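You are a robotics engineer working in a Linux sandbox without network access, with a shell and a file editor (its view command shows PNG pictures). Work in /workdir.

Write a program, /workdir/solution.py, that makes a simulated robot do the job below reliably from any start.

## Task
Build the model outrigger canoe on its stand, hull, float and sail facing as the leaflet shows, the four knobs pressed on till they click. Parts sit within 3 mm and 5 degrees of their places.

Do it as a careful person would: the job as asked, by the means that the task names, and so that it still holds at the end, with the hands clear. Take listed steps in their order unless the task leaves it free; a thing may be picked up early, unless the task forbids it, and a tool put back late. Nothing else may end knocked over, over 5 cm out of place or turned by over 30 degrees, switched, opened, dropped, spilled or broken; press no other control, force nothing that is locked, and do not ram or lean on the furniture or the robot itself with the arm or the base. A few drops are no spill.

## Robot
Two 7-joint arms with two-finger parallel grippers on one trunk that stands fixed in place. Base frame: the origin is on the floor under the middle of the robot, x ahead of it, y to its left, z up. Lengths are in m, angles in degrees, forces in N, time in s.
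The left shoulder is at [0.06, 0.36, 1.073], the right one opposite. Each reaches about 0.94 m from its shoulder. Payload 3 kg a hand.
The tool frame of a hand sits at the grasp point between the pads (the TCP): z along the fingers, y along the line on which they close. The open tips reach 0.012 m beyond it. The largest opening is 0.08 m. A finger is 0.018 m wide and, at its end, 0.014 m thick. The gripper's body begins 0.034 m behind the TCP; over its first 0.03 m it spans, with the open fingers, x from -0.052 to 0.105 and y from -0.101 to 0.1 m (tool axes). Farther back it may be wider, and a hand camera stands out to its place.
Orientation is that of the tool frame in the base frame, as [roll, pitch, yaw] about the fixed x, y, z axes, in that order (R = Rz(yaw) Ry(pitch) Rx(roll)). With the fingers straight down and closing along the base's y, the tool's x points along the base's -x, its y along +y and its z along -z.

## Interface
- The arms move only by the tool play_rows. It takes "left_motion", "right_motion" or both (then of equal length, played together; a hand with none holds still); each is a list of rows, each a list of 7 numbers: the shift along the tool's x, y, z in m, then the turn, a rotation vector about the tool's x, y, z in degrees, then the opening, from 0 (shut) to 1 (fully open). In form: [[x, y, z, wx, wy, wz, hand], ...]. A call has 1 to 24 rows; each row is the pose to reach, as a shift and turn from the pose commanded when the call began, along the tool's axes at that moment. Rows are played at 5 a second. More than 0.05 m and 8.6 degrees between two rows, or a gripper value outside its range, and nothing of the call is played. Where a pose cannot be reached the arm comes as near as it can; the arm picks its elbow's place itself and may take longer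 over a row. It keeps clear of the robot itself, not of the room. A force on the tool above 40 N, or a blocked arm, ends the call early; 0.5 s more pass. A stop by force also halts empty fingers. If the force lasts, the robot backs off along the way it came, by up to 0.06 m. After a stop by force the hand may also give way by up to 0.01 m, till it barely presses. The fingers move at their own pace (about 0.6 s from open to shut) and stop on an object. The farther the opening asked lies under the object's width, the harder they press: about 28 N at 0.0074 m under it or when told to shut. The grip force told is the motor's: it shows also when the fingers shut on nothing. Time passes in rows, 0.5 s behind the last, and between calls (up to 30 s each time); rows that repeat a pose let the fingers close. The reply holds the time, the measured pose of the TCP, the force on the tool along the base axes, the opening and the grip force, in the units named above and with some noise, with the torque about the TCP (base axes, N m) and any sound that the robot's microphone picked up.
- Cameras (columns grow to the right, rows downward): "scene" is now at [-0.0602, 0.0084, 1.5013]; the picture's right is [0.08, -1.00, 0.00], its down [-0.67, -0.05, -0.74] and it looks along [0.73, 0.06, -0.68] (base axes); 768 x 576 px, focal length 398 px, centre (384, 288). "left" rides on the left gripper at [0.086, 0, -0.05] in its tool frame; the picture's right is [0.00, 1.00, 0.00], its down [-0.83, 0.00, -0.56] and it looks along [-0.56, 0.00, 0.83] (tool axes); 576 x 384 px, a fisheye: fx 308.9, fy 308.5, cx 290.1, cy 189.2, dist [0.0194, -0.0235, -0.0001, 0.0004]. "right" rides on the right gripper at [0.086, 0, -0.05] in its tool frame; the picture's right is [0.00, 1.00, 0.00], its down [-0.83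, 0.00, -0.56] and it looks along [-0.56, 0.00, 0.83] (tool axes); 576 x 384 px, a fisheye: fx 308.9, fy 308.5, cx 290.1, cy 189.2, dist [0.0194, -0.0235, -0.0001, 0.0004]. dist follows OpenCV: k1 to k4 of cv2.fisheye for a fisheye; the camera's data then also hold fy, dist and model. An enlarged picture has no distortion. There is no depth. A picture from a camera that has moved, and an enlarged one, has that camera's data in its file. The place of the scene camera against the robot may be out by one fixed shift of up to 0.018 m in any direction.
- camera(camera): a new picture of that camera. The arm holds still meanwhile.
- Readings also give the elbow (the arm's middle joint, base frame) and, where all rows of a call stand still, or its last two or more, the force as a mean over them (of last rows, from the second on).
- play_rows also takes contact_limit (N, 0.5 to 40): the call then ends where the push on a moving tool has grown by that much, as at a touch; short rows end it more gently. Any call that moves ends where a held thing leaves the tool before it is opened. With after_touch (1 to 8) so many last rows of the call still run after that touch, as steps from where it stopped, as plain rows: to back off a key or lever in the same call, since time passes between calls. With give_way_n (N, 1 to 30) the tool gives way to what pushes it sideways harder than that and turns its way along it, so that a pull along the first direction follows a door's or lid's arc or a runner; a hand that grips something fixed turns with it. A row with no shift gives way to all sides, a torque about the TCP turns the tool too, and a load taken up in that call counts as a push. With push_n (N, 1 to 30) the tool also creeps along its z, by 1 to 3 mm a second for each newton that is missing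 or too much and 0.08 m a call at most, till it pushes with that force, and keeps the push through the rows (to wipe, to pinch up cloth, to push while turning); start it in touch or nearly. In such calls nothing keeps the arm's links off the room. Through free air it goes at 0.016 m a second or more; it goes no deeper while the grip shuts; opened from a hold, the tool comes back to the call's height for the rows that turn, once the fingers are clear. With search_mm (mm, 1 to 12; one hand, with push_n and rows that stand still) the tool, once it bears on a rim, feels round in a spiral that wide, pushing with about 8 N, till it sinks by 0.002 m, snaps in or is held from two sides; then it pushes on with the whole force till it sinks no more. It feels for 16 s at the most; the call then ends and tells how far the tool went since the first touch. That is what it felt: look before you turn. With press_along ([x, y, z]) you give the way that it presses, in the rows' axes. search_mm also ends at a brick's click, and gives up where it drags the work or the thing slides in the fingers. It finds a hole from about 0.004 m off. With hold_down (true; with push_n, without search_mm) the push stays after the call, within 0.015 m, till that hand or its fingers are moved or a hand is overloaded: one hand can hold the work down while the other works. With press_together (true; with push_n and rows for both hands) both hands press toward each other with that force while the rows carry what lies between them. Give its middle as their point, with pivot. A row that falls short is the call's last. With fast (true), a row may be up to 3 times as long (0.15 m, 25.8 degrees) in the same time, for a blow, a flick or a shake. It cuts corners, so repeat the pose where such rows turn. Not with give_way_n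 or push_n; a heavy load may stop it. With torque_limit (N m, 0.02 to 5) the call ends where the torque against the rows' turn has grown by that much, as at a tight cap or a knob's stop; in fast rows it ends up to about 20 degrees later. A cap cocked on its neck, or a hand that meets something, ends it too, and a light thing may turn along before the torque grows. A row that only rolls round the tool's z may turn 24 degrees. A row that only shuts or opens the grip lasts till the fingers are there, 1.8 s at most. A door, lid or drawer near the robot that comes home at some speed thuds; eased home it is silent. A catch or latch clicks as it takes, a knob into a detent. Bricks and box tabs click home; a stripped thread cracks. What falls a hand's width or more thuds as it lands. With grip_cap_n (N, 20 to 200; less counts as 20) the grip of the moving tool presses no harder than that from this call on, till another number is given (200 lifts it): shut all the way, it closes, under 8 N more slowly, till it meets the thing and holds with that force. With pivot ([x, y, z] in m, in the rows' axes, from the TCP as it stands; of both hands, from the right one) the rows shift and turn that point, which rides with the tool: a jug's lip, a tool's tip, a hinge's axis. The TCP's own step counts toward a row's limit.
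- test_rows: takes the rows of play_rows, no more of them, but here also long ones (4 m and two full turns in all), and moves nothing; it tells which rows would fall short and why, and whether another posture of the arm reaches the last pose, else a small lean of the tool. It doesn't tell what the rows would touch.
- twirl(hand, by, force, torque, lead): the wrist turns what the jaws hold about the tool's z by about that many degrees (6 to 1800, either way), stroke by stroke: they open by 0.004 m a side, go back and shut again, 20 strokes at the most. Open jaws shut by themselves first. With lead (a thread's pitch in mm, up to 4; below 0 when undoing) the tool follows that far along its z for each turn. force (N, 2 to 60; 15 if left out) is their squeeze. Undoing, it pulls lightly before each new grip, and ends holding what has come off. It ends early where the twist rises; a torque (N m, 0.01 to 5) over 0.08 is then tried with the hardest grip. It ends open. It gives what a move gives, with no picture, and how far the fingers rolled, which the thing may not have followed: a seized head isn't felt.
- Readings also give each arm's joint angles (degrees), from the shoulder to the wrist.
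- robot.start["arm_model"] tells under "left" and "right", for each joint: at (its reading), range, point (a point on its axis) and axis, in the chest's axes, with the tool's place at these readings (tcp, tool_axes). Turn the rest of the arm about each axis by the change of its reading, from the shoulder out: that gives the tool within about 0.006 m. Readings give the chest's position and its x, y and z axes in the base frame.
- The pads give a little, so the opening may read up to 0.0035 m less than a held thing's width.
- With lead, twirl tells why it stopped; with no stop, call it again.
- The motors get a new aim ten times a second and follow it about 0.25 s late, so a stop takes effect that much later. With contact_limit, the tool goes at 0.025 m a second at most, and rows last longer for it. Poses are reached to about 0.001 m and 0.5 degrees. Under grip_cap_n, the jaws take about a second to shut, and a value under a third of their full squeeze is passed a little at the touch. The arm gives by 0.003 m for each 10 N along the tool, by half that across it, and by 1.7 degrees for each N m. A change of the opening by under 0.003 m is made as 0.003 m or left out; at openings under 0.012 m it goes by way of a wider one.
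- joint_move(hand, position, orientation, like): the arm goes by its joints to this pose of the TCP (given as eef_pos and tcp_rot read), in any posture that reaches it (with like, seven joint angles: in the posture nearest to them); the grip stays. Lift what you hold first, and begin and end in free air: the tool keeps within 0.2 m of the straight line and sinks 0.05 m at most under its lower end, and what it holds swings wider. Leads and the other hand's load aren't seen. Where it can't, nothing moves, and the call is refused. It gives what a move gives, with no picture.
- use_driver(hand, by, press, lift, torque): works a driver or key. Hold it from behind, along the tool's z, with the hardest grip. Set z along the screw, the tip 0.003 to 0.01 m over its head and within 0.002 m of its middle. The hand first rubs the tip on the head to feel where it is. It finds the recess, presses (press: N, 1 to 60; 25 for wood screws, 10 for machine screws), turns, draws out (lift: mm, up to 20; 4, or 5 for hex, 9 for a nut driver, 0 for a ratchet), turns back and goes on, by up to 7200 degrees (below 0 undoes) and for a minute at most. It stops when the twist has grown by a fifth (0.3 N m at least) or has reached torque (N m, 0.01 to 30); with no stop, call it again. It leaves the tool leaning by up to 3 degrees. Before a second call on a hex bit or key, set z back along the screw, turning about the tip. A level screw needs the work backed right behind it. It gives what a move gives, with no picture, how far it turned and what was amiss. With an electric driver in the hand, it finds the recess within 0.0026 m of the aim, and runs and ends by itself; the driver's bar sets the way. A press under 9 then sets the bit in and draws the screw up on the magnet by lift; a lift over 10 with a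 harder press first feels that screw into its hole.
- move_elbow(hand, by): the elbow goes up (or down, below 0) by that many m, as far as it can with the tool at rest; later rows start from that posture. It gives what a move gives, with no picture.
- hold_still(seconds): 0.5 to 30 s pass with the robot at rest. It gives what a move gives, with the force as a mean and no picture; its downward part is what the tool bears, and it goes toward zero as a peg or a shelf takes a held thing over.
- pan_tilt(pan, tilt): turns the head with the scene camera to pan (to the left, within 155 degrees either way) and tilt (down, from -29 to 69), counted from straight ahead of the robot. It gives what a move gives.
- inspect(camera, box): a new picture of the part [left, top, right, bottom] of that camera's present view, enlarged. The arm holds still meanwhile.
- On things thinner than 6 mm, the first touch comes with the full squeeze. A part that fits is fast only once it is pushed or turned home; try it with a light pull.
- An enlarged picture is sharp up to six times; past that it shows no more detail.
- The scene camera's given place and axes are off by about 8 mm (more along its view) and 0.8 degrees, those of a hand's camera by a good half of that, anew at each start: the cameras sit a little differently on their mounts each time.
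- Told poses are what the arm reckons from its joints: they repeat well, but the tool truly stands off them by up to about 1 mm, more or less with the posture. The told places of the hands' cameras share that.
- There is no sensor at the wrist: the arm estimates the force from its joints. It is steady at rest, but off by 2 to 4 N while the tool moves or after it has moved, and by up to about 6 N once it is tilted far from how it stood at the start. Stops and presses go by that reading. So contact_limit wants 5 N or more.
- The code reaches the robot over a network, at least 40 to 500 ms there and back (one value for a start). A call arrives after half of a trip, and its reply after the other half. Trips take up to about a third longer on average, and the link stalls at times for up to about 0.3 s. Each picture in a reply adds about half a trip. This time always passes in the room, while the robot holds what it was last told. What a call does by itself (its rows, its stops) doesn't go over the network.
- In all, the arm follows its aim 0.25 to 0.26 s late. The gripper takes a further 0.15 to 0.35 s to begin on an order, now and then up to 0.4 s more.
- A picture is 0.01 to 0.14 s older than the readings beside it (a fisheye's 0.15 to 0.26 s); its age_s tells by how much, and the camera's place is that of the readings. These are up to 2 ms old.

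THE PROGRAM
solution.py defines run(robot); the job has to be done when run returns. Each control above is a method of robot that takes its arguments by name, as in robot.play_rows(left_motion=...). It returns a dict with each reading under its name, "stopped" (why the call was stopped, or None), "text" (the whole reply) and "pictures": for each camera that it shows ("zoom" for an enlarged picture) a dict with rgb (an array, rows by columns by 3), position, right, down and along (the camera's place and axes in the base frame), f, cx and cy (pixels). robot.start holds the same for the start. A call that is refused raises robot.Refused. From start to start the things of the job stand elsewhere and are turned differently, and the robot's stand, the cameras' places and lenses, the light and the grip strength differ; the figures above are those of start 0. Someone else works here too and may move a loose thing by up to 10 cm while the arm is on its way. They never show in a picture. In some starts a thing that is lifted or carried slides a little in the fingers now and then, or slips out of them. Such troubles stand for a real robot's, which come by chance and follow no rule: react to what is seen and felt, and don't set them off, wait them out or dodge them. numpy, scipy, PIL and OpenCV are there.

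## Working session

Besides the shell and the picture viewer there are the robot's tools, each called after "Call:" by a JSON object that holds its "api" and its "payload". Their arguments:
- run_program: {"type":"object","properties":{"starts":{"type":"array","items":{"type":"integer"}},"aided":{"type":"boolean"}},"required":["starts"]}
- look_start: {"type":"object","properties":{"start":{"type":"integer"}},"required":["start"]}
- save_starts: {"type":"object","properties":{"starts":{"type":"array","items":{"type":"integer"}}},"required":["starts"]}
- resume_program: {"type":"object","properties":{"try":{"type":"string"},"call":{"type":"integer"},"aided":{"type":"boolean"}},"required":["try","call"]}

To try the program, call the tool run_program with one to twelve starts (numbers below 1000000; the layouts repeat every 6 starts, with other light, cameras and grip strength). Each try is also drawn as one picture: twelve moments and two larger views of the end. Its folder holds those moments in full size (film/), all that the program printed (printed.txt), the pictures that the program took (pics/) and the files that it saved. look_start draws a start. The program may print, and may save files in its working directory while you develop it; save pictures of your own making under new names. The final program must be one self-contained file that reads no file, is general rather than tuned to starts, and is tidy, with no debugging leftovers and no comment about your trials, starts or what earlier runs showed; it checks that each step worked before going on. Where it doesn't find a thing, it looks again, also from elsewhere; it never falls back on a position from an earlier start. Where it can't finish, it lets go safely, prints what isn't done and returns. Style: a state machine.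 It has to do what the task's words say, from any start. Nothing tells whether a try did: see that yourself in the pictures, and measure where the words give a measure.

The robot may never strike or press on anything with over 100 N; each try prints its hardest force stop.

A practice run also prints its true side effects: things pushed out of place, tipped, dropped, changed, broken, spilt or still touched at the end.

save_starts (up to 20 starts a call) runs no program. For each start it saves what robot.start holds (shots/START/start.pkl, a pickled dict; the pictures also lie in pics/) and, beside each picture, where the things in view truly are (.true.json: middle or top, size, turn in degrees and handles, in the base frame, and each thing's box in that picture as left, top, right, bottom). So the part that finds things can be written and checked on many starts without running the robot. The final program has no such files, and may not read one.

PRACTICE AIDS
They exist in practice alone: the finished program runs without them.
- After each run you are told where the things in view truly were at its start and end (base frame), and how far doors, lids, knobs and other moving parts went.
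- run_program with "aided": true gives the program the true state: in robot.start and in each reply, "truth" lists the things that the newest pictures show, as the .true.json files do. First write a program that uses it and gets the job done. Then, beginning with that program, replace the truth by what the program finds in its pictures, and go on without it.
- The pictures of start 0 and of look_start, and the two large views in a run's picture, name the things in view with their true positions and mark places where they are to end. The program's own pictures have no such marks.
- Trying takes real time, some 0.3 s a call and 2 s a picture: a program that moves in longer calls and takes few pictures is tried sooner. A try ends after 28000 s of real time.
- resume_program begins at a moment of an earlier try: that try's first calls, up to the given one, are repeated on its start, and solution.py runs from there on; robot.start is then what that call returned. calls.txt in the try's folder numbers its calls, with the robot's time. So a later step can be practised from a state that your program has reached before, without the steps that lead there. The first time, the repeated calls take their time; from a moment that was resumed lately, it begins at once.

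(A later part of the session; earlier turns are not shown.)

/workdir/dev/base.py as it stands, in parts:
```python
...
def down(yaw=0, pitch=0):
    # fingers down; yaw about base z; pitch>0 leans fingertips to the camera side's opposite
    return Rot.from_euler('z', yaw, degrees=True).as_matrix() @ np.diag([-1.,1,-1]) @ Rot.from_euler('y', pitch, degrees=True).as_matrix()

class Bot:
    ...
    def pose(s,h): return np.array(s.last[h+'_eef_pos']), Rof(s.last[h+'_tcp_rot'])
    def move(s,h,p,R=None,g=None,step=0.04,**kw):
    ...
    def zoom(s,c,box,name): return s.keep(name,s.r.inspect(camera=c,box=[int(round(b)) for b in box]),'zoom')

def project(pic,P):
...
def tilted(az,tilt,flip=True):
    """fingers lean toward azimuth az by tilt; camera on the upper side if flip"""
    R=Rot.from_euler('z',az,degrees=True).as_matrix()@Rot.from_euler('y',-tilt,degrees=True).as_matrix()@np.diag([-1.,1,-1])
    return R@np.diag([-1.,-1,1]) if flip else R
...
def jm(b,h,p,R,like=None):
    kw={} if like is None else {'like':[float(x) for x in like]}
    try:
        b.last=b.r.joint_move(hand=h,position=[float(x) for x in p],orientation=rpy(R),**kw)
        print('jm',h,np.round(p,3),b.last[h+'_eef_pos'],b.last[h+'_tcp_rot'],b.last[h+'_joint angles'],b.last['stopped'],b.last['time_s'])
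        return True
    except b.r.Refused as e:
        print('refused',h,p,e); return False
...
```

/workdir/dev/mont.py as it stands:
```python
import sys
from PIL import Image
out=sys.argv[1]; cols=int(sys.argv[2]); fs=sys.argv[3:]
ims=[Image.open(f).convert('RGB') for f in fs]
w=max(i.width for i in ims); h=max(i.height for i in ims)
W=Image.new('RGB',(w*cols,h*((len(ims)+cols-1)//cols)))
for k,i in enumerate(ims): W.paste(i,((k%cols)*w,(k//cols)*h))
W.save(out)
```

View /workdir/pics/m.png

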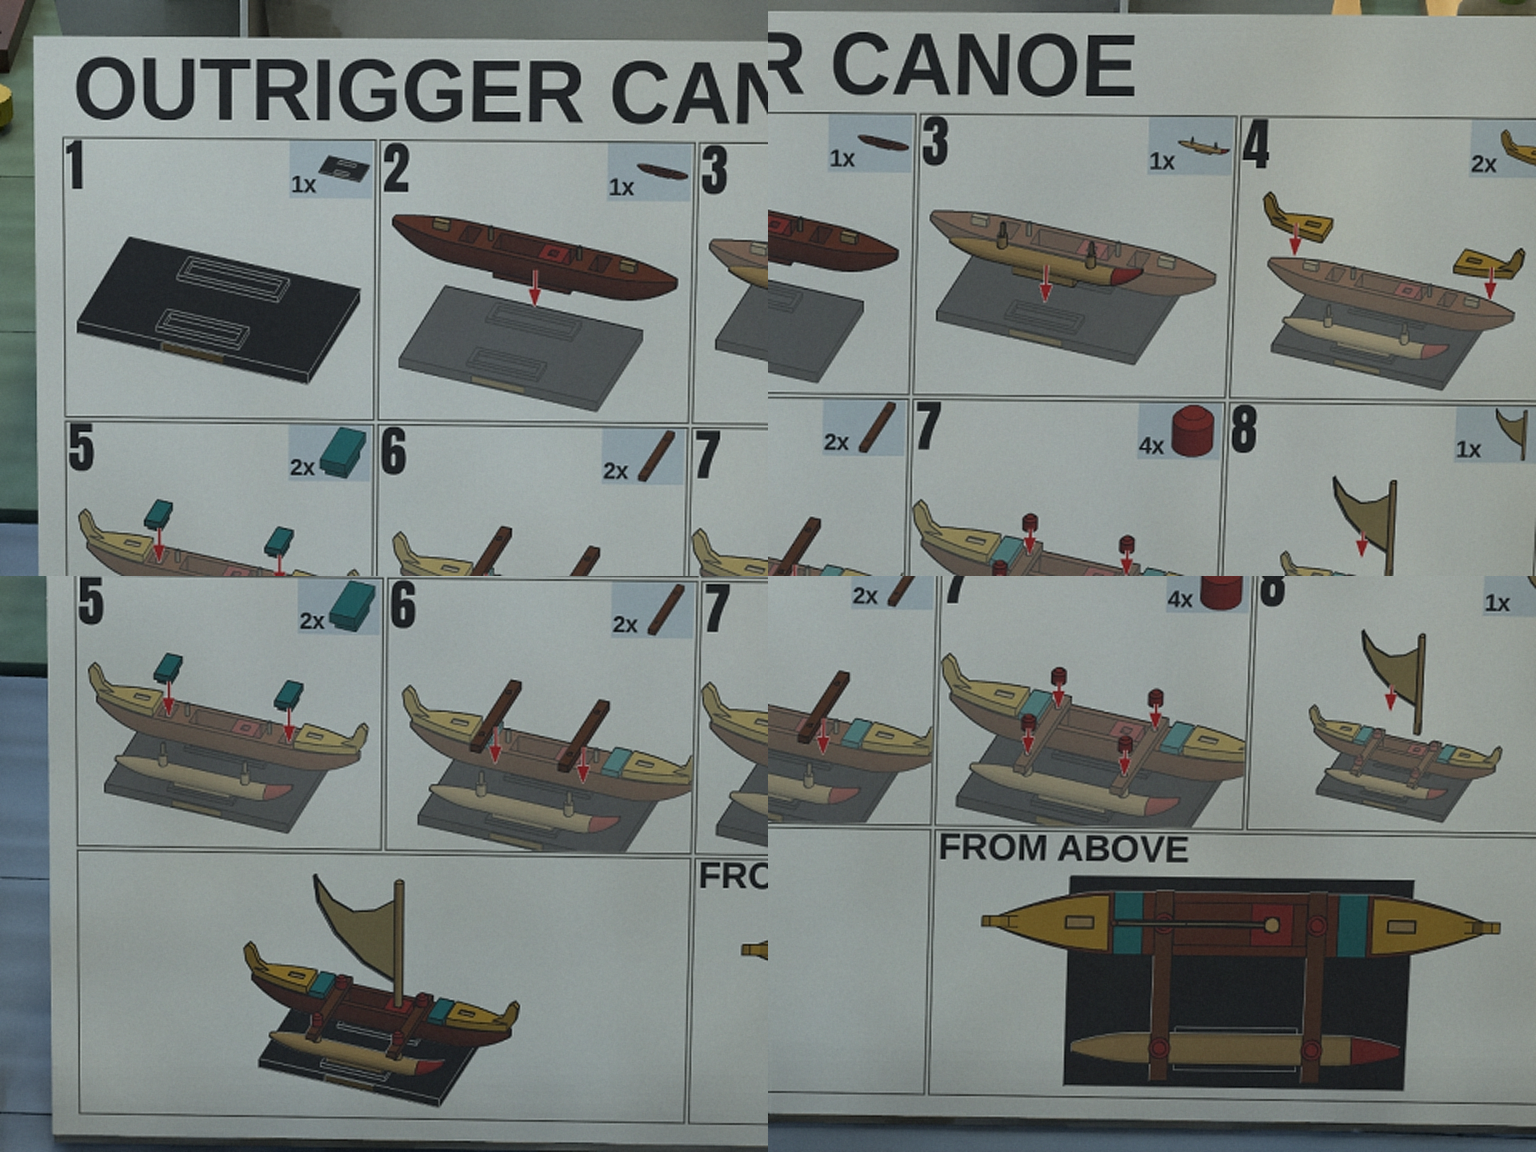

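View /workdir/pics/m2.png

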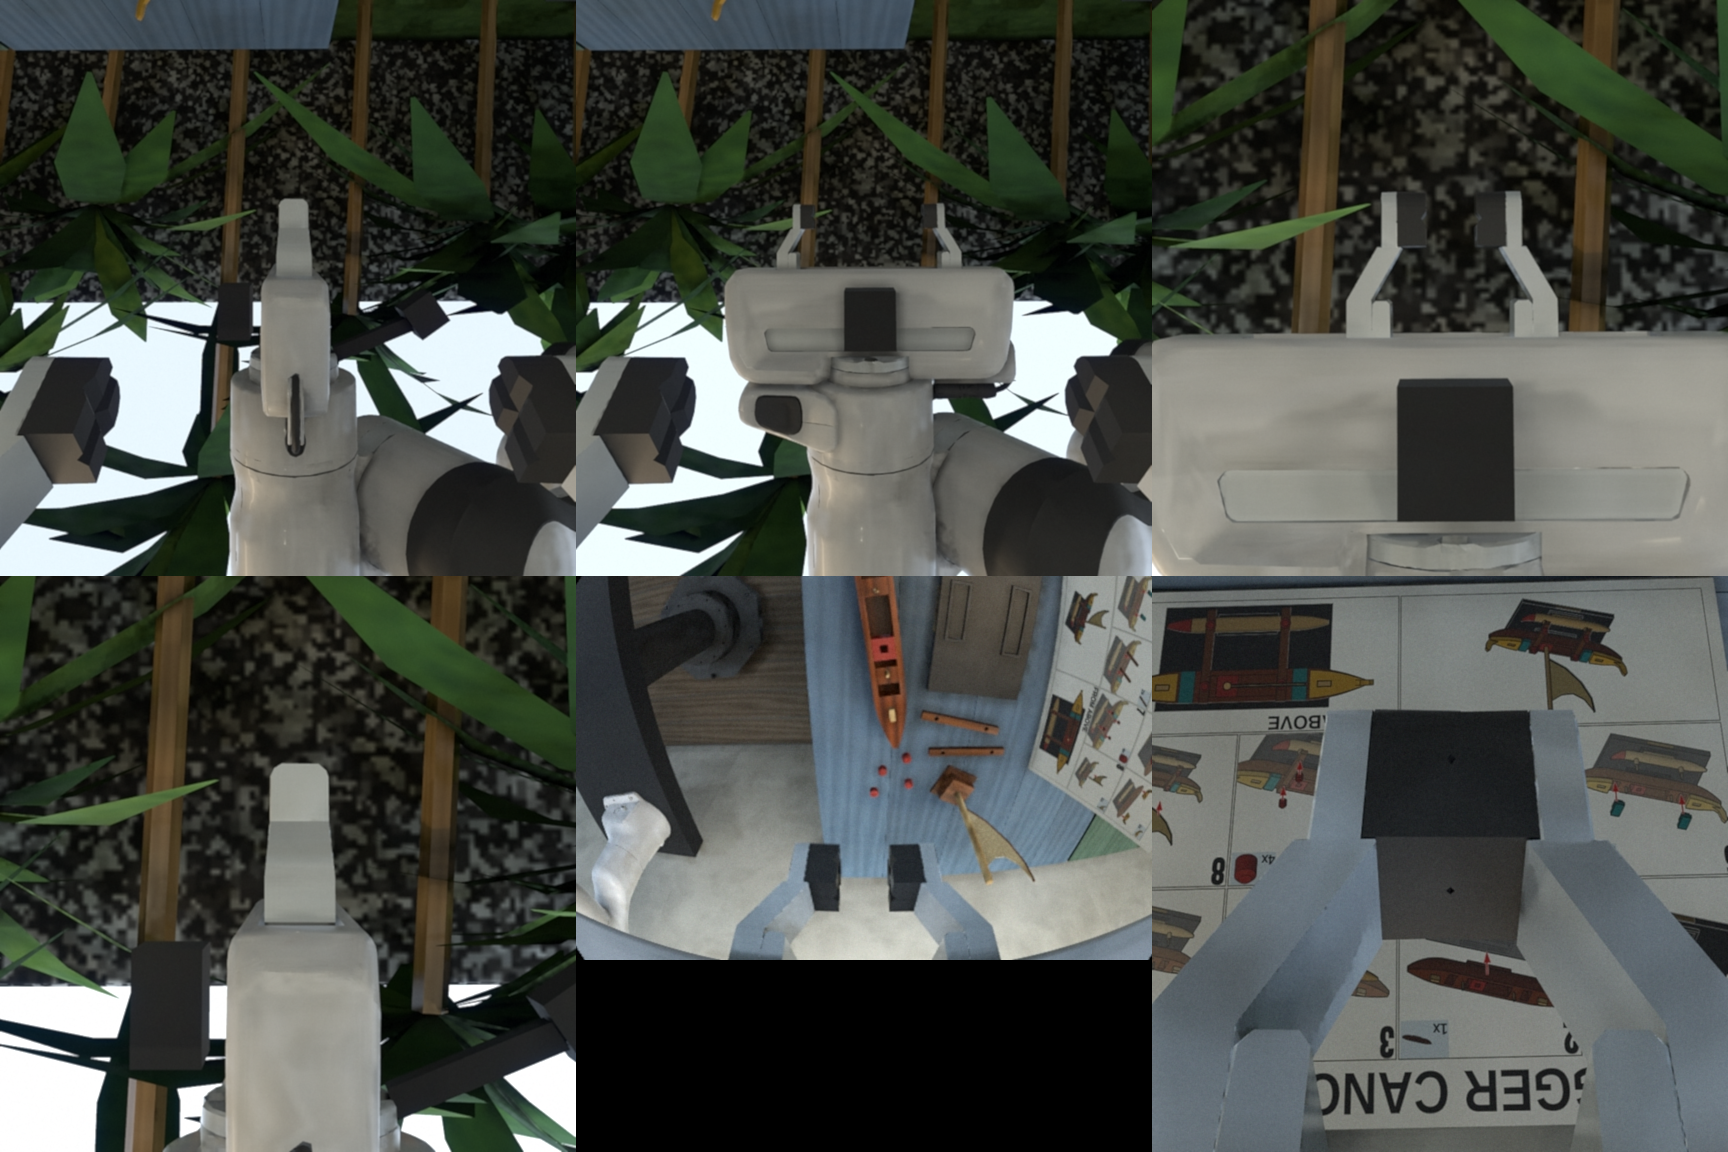

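```bash
cd /workdir; cat > dev/kin.py <<'EOF'
import numpy as np
from scipy.spatial.transform import Rotation as Rot
class Arm:
    def __init__(s,start,h):
        m=start['arm_model'][h]; C=np.array(start['chest axes']).T; c=np.array(start['chest position'])
        s.q0=np.radians(m['at']); s.lim=np.radians(m['range'])
        s.P=np.array(m['point'])@C.T+c; s.A=np.array(m['axis'])@C.T; s.A/=np.linalg.norm(s.A,axis=1)[:,None]
        s.p=C@np.array(m['tcp'])+c; s.R=C@np.array(m['tool_axes']).T
    def fk(s,q):
        q=np.atleast_2d(q); n=len(q); R=np.tile(np.eye(3),(n,1,1)); t=np.zeros((n,3)); Ps=[];As=[]
        for i in range(7):
            Ps.append(R@s.P[i]+t); As.append(R@s.A[i])
            Ri=Rot.from_rotvec(np.outer(q[:,i]-s.q0[i],s.A[i])).as_matrix()
            t=t+np.einsum('nij,nj->ni',R,s.P[i]-Ri@s.P[i]); R=R@Ri
        return R@s.p+t,R@s.R,np.stack(Ps,1),np.stack(As,1)
    def ik(s,p,R,q,it=60):
        p=np.atleast_2d(p); R=np.array(R).reshape(-1,3,3); q=np.tile(q,(len(p),1)) if np.ndim(q)==1 else q.copy()
        for k in range(it):
            x,Q,P,A=s.fk(q)
            e=np.c_[p-x,0.3*Rot.from_matrix(R@Q.transpose(0,2,1)).as_rotvec()]
            J=np.concatenate([np.cross(A,x[:,None]-P),0.3*A],2).transpose(0,2,1)
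            dq=np.einsum('nji,nj->ni',J,np.linalg.solve(J@J.transpose(0,2,1)+1e-4*np.eye(6),e[...,None])[...,0])
            dq*=np.minimum(1,0.3/(np.abs(dq).max(1,keepdims=True)+1e-9))
            q=np.clip(q+dq,s.lim[:,0],s.lim[:,1]); q[:,3]=np.maximum(q[:,3],np.radians(28))
        return q,np.linalg.norm(e,axis=1)
EOF
cat dev/base.py dev/kin.py > solution.py; cat >> solution.py <<'EOF'

CAMP=np.array([0.086,0,-0.05])
def run(robot):
    b=Bot(robot)
    arms={h:Arm(robot.start,h) for h in('left','right')}
    def go(h,p,R):
        q0=np.radians(b.last[h+'_joint angles'])
        best=None
        for j7 in (q0[6],-2.6,0.3):
            qq=q0.copy(); qq[6]=j7
            q,e=arms[h].ik(p,R,qq)
            if best is None or e[0]<best[1]-1e-4: best=(q[0],e[0])
        print('ik',np.degrees(best[0]).round(),best[1])
        return jm(b,h,p,R,np.degrees(best[0]))
    def view(h,T,dist,az,lean,w,name,flip=True):
        # camera looks at T, its axis leaning by lean toward az
        R=tilted(az,lean+34 if flip else lean-34,flip)
        al=R@np.array([-0.56,0,0.83]); p=np.array(T)-al*dist-R@CAMP
        if go(h,p,R):
            b.zoom(h,[290-w/2,189-w/2,290+w/2,189+w/2],name)
    b.move('right',[0.40,-0.33,1.1],down())
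    view('left',[0.643,0.061,0.785],0.33,0,0,380,'hull_top')
    view('left',[0.63,0.15,0.785],0.2,0,0,300,'hull_topL')
    view('left',[0.657,-0.03,0.785],0.2,0,0,300,'hull_topR')
    view('left',[0.804,0.092,0.755],0.27,0,0,320,'stand_top')
    view('left',[0.804,0.092,0.755],0.27,0,40,320,'stand_obl',False)
    view('left',[0.643,0.061,0.77],0.3,9,65,380,'hull_side',False)
    view('left',[0.865,0.28,0.77],0.27,0,0,300,'float_top')
    view('left',[0.865,0.28,0.77],0.27,-60,50,300,'float_obl',False)
    view('left',[0.842,0.444,0.752],0.2,0,0,180,'cover_top')
    view('left',[0.842,0.444,0.752],0.25,-55,60,150,'cover_obl',False)
    view('left',[0.606,0.308,0.759],0.17,0,0,120,'seat_top')
    view('left',[0.606,0.308,0.75],0.22,-85,65,110,'seat_side',False)
    view('left',[0.606,0.308,0.75],0.22,5,65,110,'seat_end',False)
    go('left',[0.45,0.45,1.1],down())
    view('right',[0.8,-0.12,0.75],0.3,20,10,200,'boom_top')
    view('right',[0.67,-0.2,0.75],0.25,0,60,150,'knob_side',False)
    view('right',[0.85,-0.25,0.86],0.42,60,70,240,'sail_side',False)
    view('right',[0.796,-0.229,0.77],0.2,0,50,160,'holder',False)
    go('right',[0.40,-0.33,1.1],down())
    # is the stand loose? push its near edge sideways gently
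    R=tilted(0,15,True)
    go('left',[0.76,0.245,0.9],R)
    b.move('left',[0.76,0.245,0.9],R,g=0)
    b.move('left',[0.76,0.245,0.758],R,step=0.02)
    for k in range(3):
        b.move('left',[0.76,0.245-0.025*(k+1),0.758],R,step=0.003,contact_limit=20)
    b.move('left',b.pose('left')[0]+[0,0.01,0.1],R)
EOF
```

```text
(no output)
```

Call:
{"api": "run_program", "payload": {"starts": [0], "aided": true}}

```text
start 0: the program crashed; ended at 6 s after 3 calls; force stops 0; side effects: none; picture: runs/005_start0/film.png
truly, at the start (base frame, m): canoe stand middle [0.804, 0.092, 0.751], turned -93.0 degrees; canoe hull middle [0.643, 0.061, 0.772], turned -81.0 degrees; outrigger float middle [0.865, 0.28, 0.772], turned 0.0 degrees; canoe sail middle [0.852, -0.254, 0.859], turned 155.0 degrees; deck cover middle [0.826, 0.35, 0.763], turned 163.0 degrees; canoe seat middle [0.606, 0.308, 0.749], turned -85.0 degrees; cross boom middle [0.788, -0.093, 0.745], turned -10.0 degrees; deck cover middle [0.842, 0.444, 0.763], turned 35.0 degrees; canoe seat middle [0.707, 0.4, 0.749], turned -92.0 degrees; cross boom middle [0.809, -0.151, 0.745], turned 2.0 degrees; boom knob middle [0.655, -0.194, 0.747], turned 160.0 degrees; boom knob middle [0.641, -0.245, 0.747], turned 145.0 degrees; boom knob middle [0.697, -0.166, 0.747], turned 165.0 degrees; boom knob middle [0.706, -0.224, 0.747], turned 162.0 degrees; mast holder middle [0.796, -0.229, 0.756], turned 155.0 degrees; leaflet middle [1.037, 0.025, 0.873], turned -88.0 degrees
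truly, at the end (base frame, m): canoe stand middle [0.804, 0.092, 0.751], turned -93.0 degrees; canoe hull middle [0.643, 0.061, 0.772], turned -81.0 degrees; outrigger float middle [0.865, 0.28, 0.772], turned 0.0 degrees; canoe sail middle [0.852, -0.254, 0.859], turned 155.0 degrees; deck cover middle [0.826, 0.35, 0.763], turned 163.0 degrees; canoe seat middle [0.606, 0.308, 0.749], turned -85.0 degrees; cross boom middle [0.788, -0.093, 0.745], turned -10.0 degrees; deck cover middle [0.842, 0.444, 0.763], turned 35.0 degrees; canoe seat middle [0.707, 0.4, 0.749], turned -92.0 degrees; cross boom middle [0.809, -0.151, 0.745], turned 2.0 degrees; boom knob middle [0.655, -0.194, 0.747], turned 160.0 degrees; boom knob middle [0.641, -0.245, 0.747], turned 145.0 degrees; boom knob middle [0.697, -0.166, 0.747], turned 165.0 degrees; boom knob middle [0.706, -0.224, 0.747], turned 162.0 degrees; mast holder middle [0.796, -0.229, 0.756], turned 155.0 degrees
right -> [ 0.4  -0.33  1.1 ] got [ 0.4003 -0.3299  1.0997] [179.9, 0.1, -179.9] None [0.5, -0.2, -1.2] 0.0801 1.3 []
ik [  11.    6.   18.  127.  -48.   24. -111.] 7.516084156914855e-16
jm left [0.6   0.061 1.026] [0.5993, 0.0609, 1.0253] [-179.7, -34.2, -0.2] [10.6, 6.2, 18.7, 126.7, -48.6, 24.1, -110.5] None 5.5
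Traceback (most recent call last):
  File "solution.py", line 117, in run
    view('left',[0.643,0.061,0.785],0.33,0,0,380,'hull_top')
    ~~~~^^^^^^^^^^^^^^^^^^^^^^^^^^^^^^^^^^^^^^^^^^^^^^^^^^^^
  File "solution.py", line 115, in view
    b.zoom(h,[290-w/2,189-w/2,290+w/2,189+w/2],name)
    ~~~~~~^^^^^^^^^^^^^^^^^^^^^^^^^^^^^^^^^^^^^^^^^^
  File "solution.py", line 41, in zoom
    def zoom(s,c,box,name): return s.keep(name,s.r.inspect(camera=c,box=[int(round(b)) for b in box]),'zoom')
                                               ~~~~~~~~~~~^^^^^^^^^^^^^^^^^^^^^^^^^^^^^^^^^^^^^^^^^^^
Refused: -1 is not a number from 0 to 384
```

```bash
cd /workdir; sed -i "s/0.33,0,0,380/0.33,0,0,376/; s/9,65,380/9,65,376/" solution.py
```

```text
(no output)
```

Call:
{"api": "run_program", "payload": {"starts": [0], "aided": true}}

```text
start 0: the program ran to its end; ended at 96 s after 44 calls; force stops 0; side effects: none; picture: runs/006_start0/film.png
truly, at the start (base frame, m): canoe stand middle [0.804, 0.092, 0.751], turned -93.0 degrees; canoe hull middle [0.643, 0.061, 0.772], turned -81.0 degrees; outrigger float middle [0.865, 0.28, 0.772], turned 0.0 degrees; canoe sail middle [0.852, -0.254, 0.859], turned 155.0 degrees; deck cover middle [0.826, 0.35, 0.763], turned 163.0 degrees; canoe seat middle [0.606, 0.308, 0.749], turned -85.0 degrees; cross boom middle [0.788, -0.093, 0.745], turned -10.0 degrees; deck cover middle [0.842, 0.444, 0.763], turned 35.0 degrees; canoe seat middle [0.707, 0.4, 0.749], turned -92.0 degrees; cross boom middle [0.809, -0.151, 0.745], turned 2.0 degrees; boom knob middle [0.655, -0.194, 0.747], turned 160.0 degrees; boom knob middle [0.641, -0.245, 0.747], turned 145.0 degrees; boom knob middle [0.697, -0.166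, 0.747], turned 165.0 degrees; boom knob middle [0.706, -0.224, 0.747], turned 162.0 degrees; mast holder middle [0.796, -0.229, 0.756], turned 155.0 degrees; leaflet middle [1.037, 0.025, 0.873], turned -88.0 degrees
truly, at the end (base frame, m): canoe stand middle [0.813, 0.028, 0.751], turned -86.0 degrees; canoe hull middle [0.643, 0.061, 0.772], turned -81.0 degrees; outrigger float middle [0.865, 0.28, 0.772], turned 0.0 degrees; canoe sail middle [0.852, -0.254, 0.859], turned 155.0 degrees; deck cover middle [0.826, 0.35, 0.763], turned 163.0 degrees; canoe seat middle [0.606, 0.308, 0.749], turned -85.0 degrees; cross boom middle [0.788, -0.111, 0.745], turned 4.0 degrees; deck cover middle [0.842, 0.444, 0.763], turned 35.0 degrees; canoe seat middle [0.707, 0.4, 0.749], turned -92.0 degrees; cross boom middle [0.809, -0.151, 0.745], turned 2.0 degrees; boom knob middle [0.655, -0.194, 0.747], turned 160.0 degrees; boom knob middle [0.641, -0.245, 0.747], turned 145.0 degrees; boom knob middle [0.697, -0.166, 0.747], turned 165.0 degrees; boom knob middle [0.706, -0.224, 0.747], turned 162.0 degrees; leaflet middle [1.037, 0.025, 0.873], turned -88.0 degrees; mast holder middle [0.796, -0.229, 0.756], turned 155.0 degrees
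0.] 3.5569034780059313e-16
jm left [0.597 0.408 0.845] [0.5971, 0.4075, 0.8446] [180.0, 31.1, 95.0] [-44.7, 27.2, 33.3, 125.8, 26.3, 39.0, -120.5] None 47.9
ik [  56.   20.  -41.  136.  164.    0. -138.] 2.0369610053899935e-09
jm left [0.506 0.299 0.845] [0.5063, 0.2991, 0.8445] [180.0, 31.0, -175.0] [60.0, 21.4, -42.6, 136.7, 157.8, 0.7, -129.6] None 52.7
ik [ 11. -29. -21. 142. -11.  66.  -4.] 3.1364450550597507e-16
jm left [0.45 0.45 1.1 ] [0.45, 0.4498, 1.1] [-179.8, 0.2, -179.8] [9.5, -29.2, -20.1, 141.7, -10.4, 66.1, -3.9] None 58.4
ik [ 17.  29.  10. 109.  77.  -8. 104.] 4.615207230846895e-16
jm right [ 0.726 -0.147  0.95 ] [0.725, -0.1464, 0.9502] [-179.9, -44.0, 19.9] [16.5, 28.6, 11.0, 109.7, 75.6, -8.4, 105.4] None 61.8
ik [ 57.  17. -39. 148. -16.  -6.  37.] 4.67963389241048e-16
jm right [ 0.552 -0.2    0.868] [0.5522, -0.1999, 0.8682] [-179.9, 26.0, -179.8] [57.3, 17.4, -38.7, 148.0, -11.3, -6.3, 33.6] None 65.7
ik [-85.  66.  84. 104. -39.  56. -56.] 6.653385953485381e-16
jm right [ 0.702 -0.507  1.014] [0.7602, -0.3312, 0.8223] [-174.8, 20.6, -141.3] [-26.7, 45.6, 28.3, 104.6, -29.4, 17.1, -20.1] stopped (right hand): the arm was blocked (forearm on something outside); the commanded pose is now the measured one 70.7
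ik [ -2.  34.  13. 106. -22.  26.  27.] 3.3917962460630347e-16
jm right [ 0.739 -0.229  0.874] [0.7388, -0.2288, 0.874] [-180.0, 16.1, 179.8] [-2.3, 34.2, 13.7, 106.3, -23.1, 25.9, 27.8] None 73.5
ik [-15. -41.  17. 150.  12.  70.  -6.] 2.277213848587627e-16
jm right [ 0.4  -0.33  1.1 ] [0.3998, -0.3303, 1.1006] [179.9, 0.3, 179.9] [-13.4, -40.8, 15.9, 150.3, 11.1, 69.5, -5.0] None 77.3
ik [  21.   34.  -13.  102.    8.   30. -175.] 2.9704629012690903e-16
jm left [0.76  0.245 0.9  ] [0.7597, 0.2446, 0.8999] [-179.8, -15.2, 0.1] [18.8, 33.6, -9.9, 102.1, 4.7, 29.9, -172.4] None 82.3
left -> [0.76  0.245 0.9  ] got [0.7599 0.245  0.9003] [179.8, -14.8, -0.2] None [0.6, 0.0, 1.1] 0.0 83.8 []
left -> [0.76  0.245 0.758] got [0.7609 0.246  0.7571] [179.8, -15.1, 0.2] None [0.2, -0.3, 0.9] 0.0 86.2 []
left -> [0.76  0.22  0.758] got [0.7595 0.2217 0.7585] [-179.6, -15.0, 0.1] None [0.4, 3.6, 0.7] 0.0 88.9 []
left -> [0.76  0.195 0.758] got [0.7604 0.1941 0.7586] [-180.0, -15.1, -0.2] None [-0.6, 3.0, 2.7] 0.0 91.5 []
left -> [0.76  0.17  0.758] got [0.7596 0.17   0.7581] [-180.0, -14.6, -0.1] None [0.3, 2.9, 2.9] 0.0 94.1 []
left -> [0.7596 0.18   0.8581] got [0.7591 0.1787 0.858 ] [179.9, -15.2, 0.2] None [0.8, -0.2, 1.6] 0.0 95.7 []
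```

```bash
cd /workdir; R=runs/006_start0; python3 dev/mont.py pics/m.png 3 $R/hull_top.png $R/hull_topL.png $R/hull_topR.png $R/stand_top.png $R/stand_obl.png $R/hull_side.png; python3 dev/mont.py pics/m2.png 3 $R/float_top.png $R/float_obl.png $R/cover_top.png $R/cover_obl.png $R/seat_top.png $R/seat_side.png $R/seat_end.png $R/boom_top.png $R/knob_side.png $R/holder.png; grep -c refused $R/printed.txt; ls $R
```

```text
0
boom_top.pkl
boom_top.png
calls.txt
cover_obl.pkl
cover_obl.png
cover_top.pkl
cover_top.png
film
film.png
float_obl.pkl
float_obl.png
float_top.pkl
float_top.png
holder.pkl
holder.png
hull_side.pkl
hull_side.png
hull_top.pkl
hull_top.png
hull_topL.pkl
hull_topL.png
hull_topR.pkl
hull_topR.png
knob_side.pkl
knob_side.png
pics
printed.txt
sail_side.pkl
sail_side.png
seat_end.pkl
seat_end.png
seat_side.pkl
seat_side.png
seat_top.pkl
seat_top.png
solution.py
stand_obl.pkl
stand_obl.png
stand_top.pkl
stand_top.png
```

View /workdir/pics/m.png

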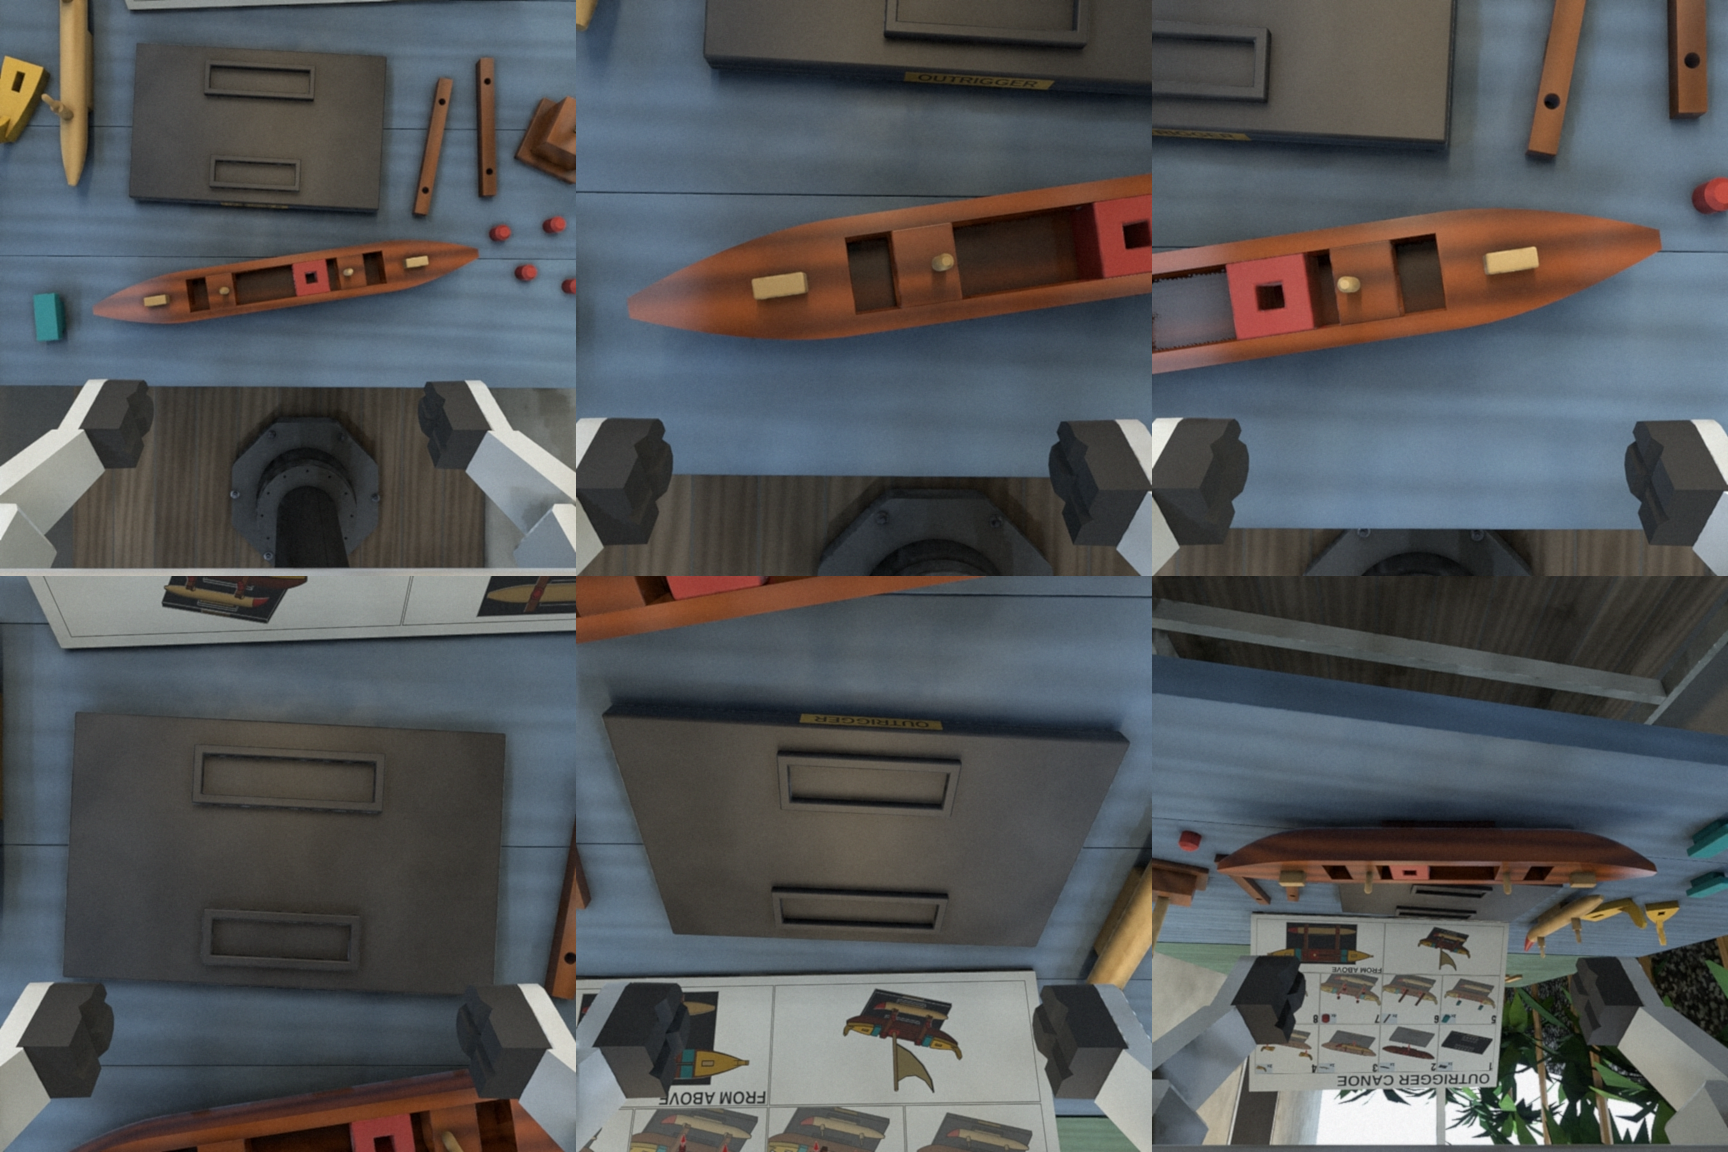

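View /workdir/pics/m2.png

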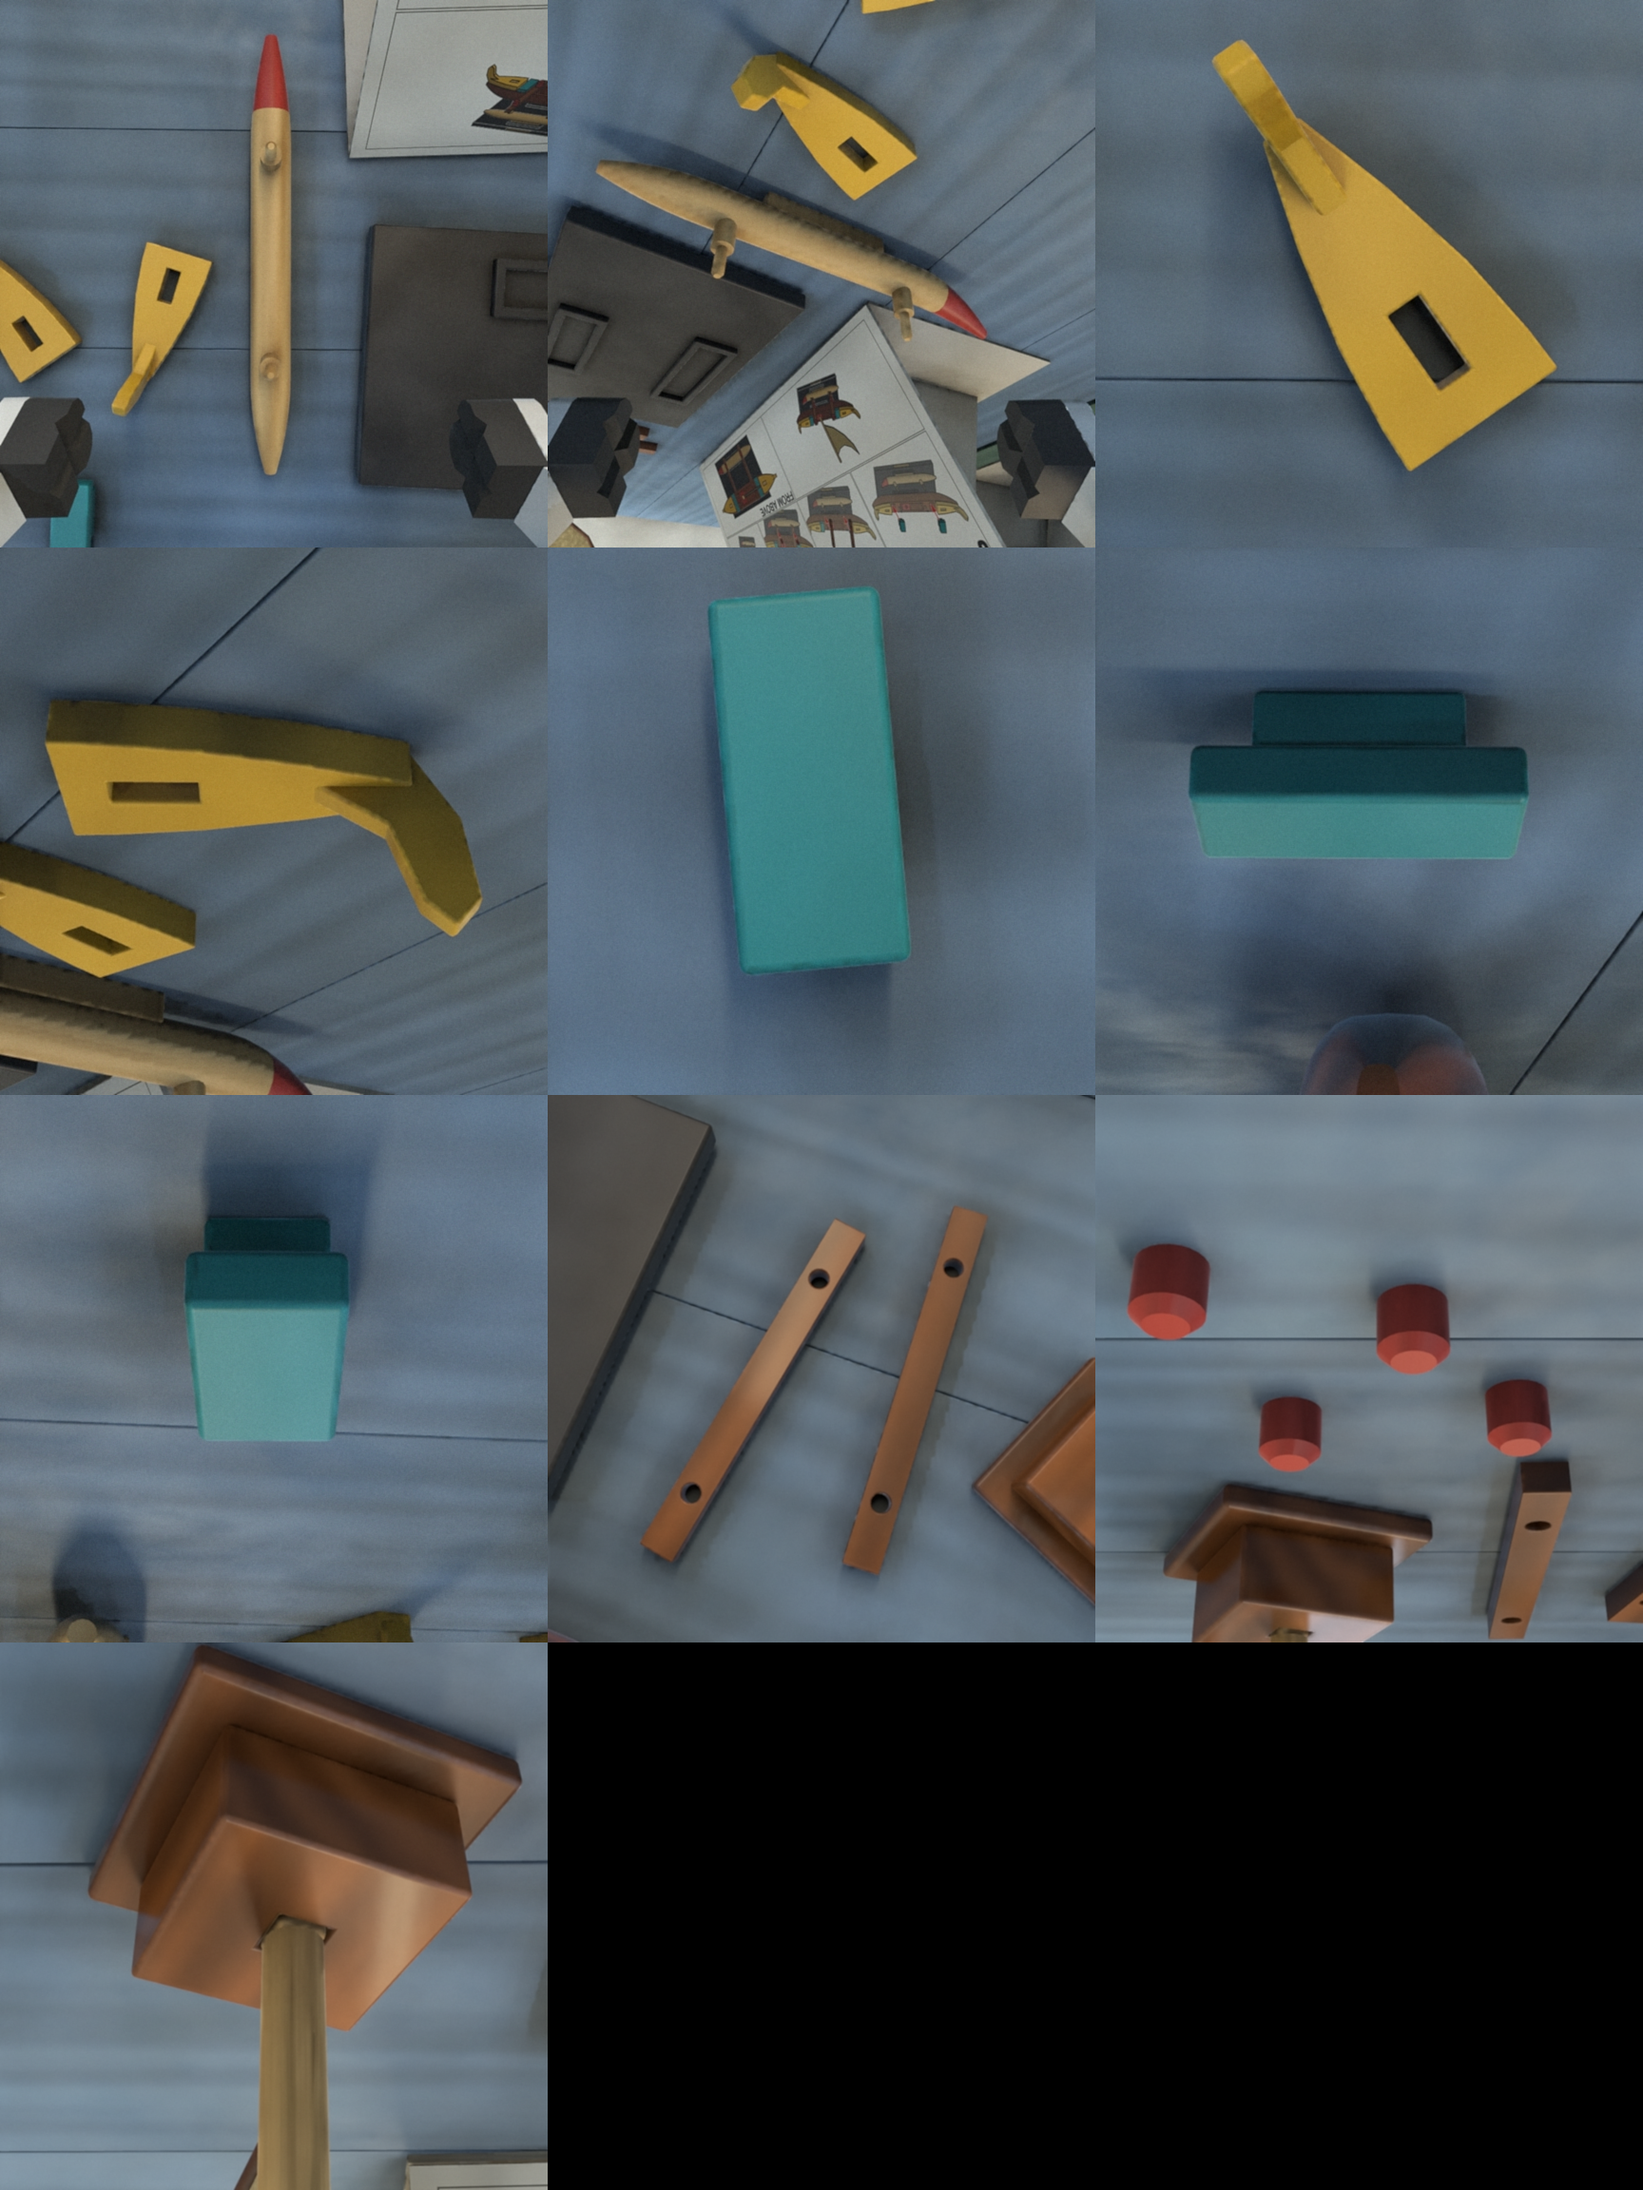

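```bash
cd /workdir; cat > dev/rect.py <<'EOF'
import sys; sys.path.insert(0,'/workdir/dev')
from base import *
def load(f): return pickle.load(open(f,'rb'))
def rect(pic,o,ex,ey,xr,yr,ppm=6,grid=10,gain=1.0):
    xs=np.arange(xr[0],xr[1],1/ppm); ys=np.arange(yr[1],yr[0],-1/ppm)
    X,Y=np.meshgrid(xs,ys); P=np.array(o)+X[...,None]*np.array(ex)/1000+Y[...,None]*np.array(ey)/1000
    uv=project(pic,P.reshape(-1,3)).reshape(*X.shape,2).astype(np.float32)-0.5
    im=cv2.remap(pic['rgb'],uv[...,0],uv[...,1],cv2.INTER_CUBIC)
    im=np.clip(255*(im/255.)**(1/gain),0,255).astype(np.uint8); ov=im.copy()
    for x in range(int(np.ceil(xr[0]/grid))*grid,xr[1],grid):
        u=int(round((x-xr[0])*ppm)); cv2.line(ov,(u,0),(u,im.shape[0]),(255,255,255),1); cv2.putText(im,str(x),(u+1,12),0,0.4,(255,255,0),1)
    for y in range(int(np.ceil(yr[0]/grid))*grid,yr[1],grid):
        v=int(round((yr[1]-y)*ppm)); cv2.line(ov,(0,v),(im.shape[1],v),(255,255,255),1); cv2.putText(im,str(y),(1,v-2),0,0.4,(255,255,0),1)
    return cv2.addWeighted(im,0.8,ov,0.2,0)
def ax(yaw): a=np.radians(yaw); return np.array([np.cos(a),np.sin(a),0]),np.array([-np.sin(a),np.cos(a),0])
def stack(ims,f):
    w=max(i.shape[1] for i in ims)
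    Image.fromarray(np.vstack([np.pad(i,((0,4),(0,w-i.shape[1]),(0,0))) for i in ims])).save(f)
EOF
python3 - <<'EOF'
import sys; sys.path.insert(0,'/workdir/dev')
from rect import *
R='/workdir/runs/006_start0/'
L=lambda n: load(R+n+'.pkl')
Z=np.array([0,0,1.])
ex,ey=ax(-81)
ims=[rect(L('hull_topL'),[.643,.061,.786],ex,ey,(-200,0),(-32,32),7),
rect(L('hull_topR'),[.643,.061,.786],ex,ey,(0,200),(-32,32),7),
rect(L('hull_side'),[.643,.061,.74],ex,Z,(-200,200),(-15,70),3.5,gain=1.5)]
ex,ey=ax(0)
ims+=[rect(L('float_top'),[.865,.28,.76],ex,ey,(-140,140),(-20,20),5),
rect(L('float_obl'),[.865,.28,.74],ex,Z,(-140,140),(-15,75),5,gain=1.3)]
stack(ims,'/workdir/pics/m.png')
ex,ey=ax(-93)
ims=[rect(L('stand_top'),[.804,.092,.763],ex,ey,(-70,70),(-85,85),5,gain=1.8)]
ex,ey=ax(35)
ims+=[rect(L('cover_top'),[.842,.444,.752],ex,ey,(-55,55),(-27,27),8),
rect(L('cover_obl'),[.842,.444,.74],ex,Z,(-55,55),(-10,55),8,gain=1.4)]
stack(ims,'/workdir/pics/m2.png')
EOF
```

```text
(no output)
```

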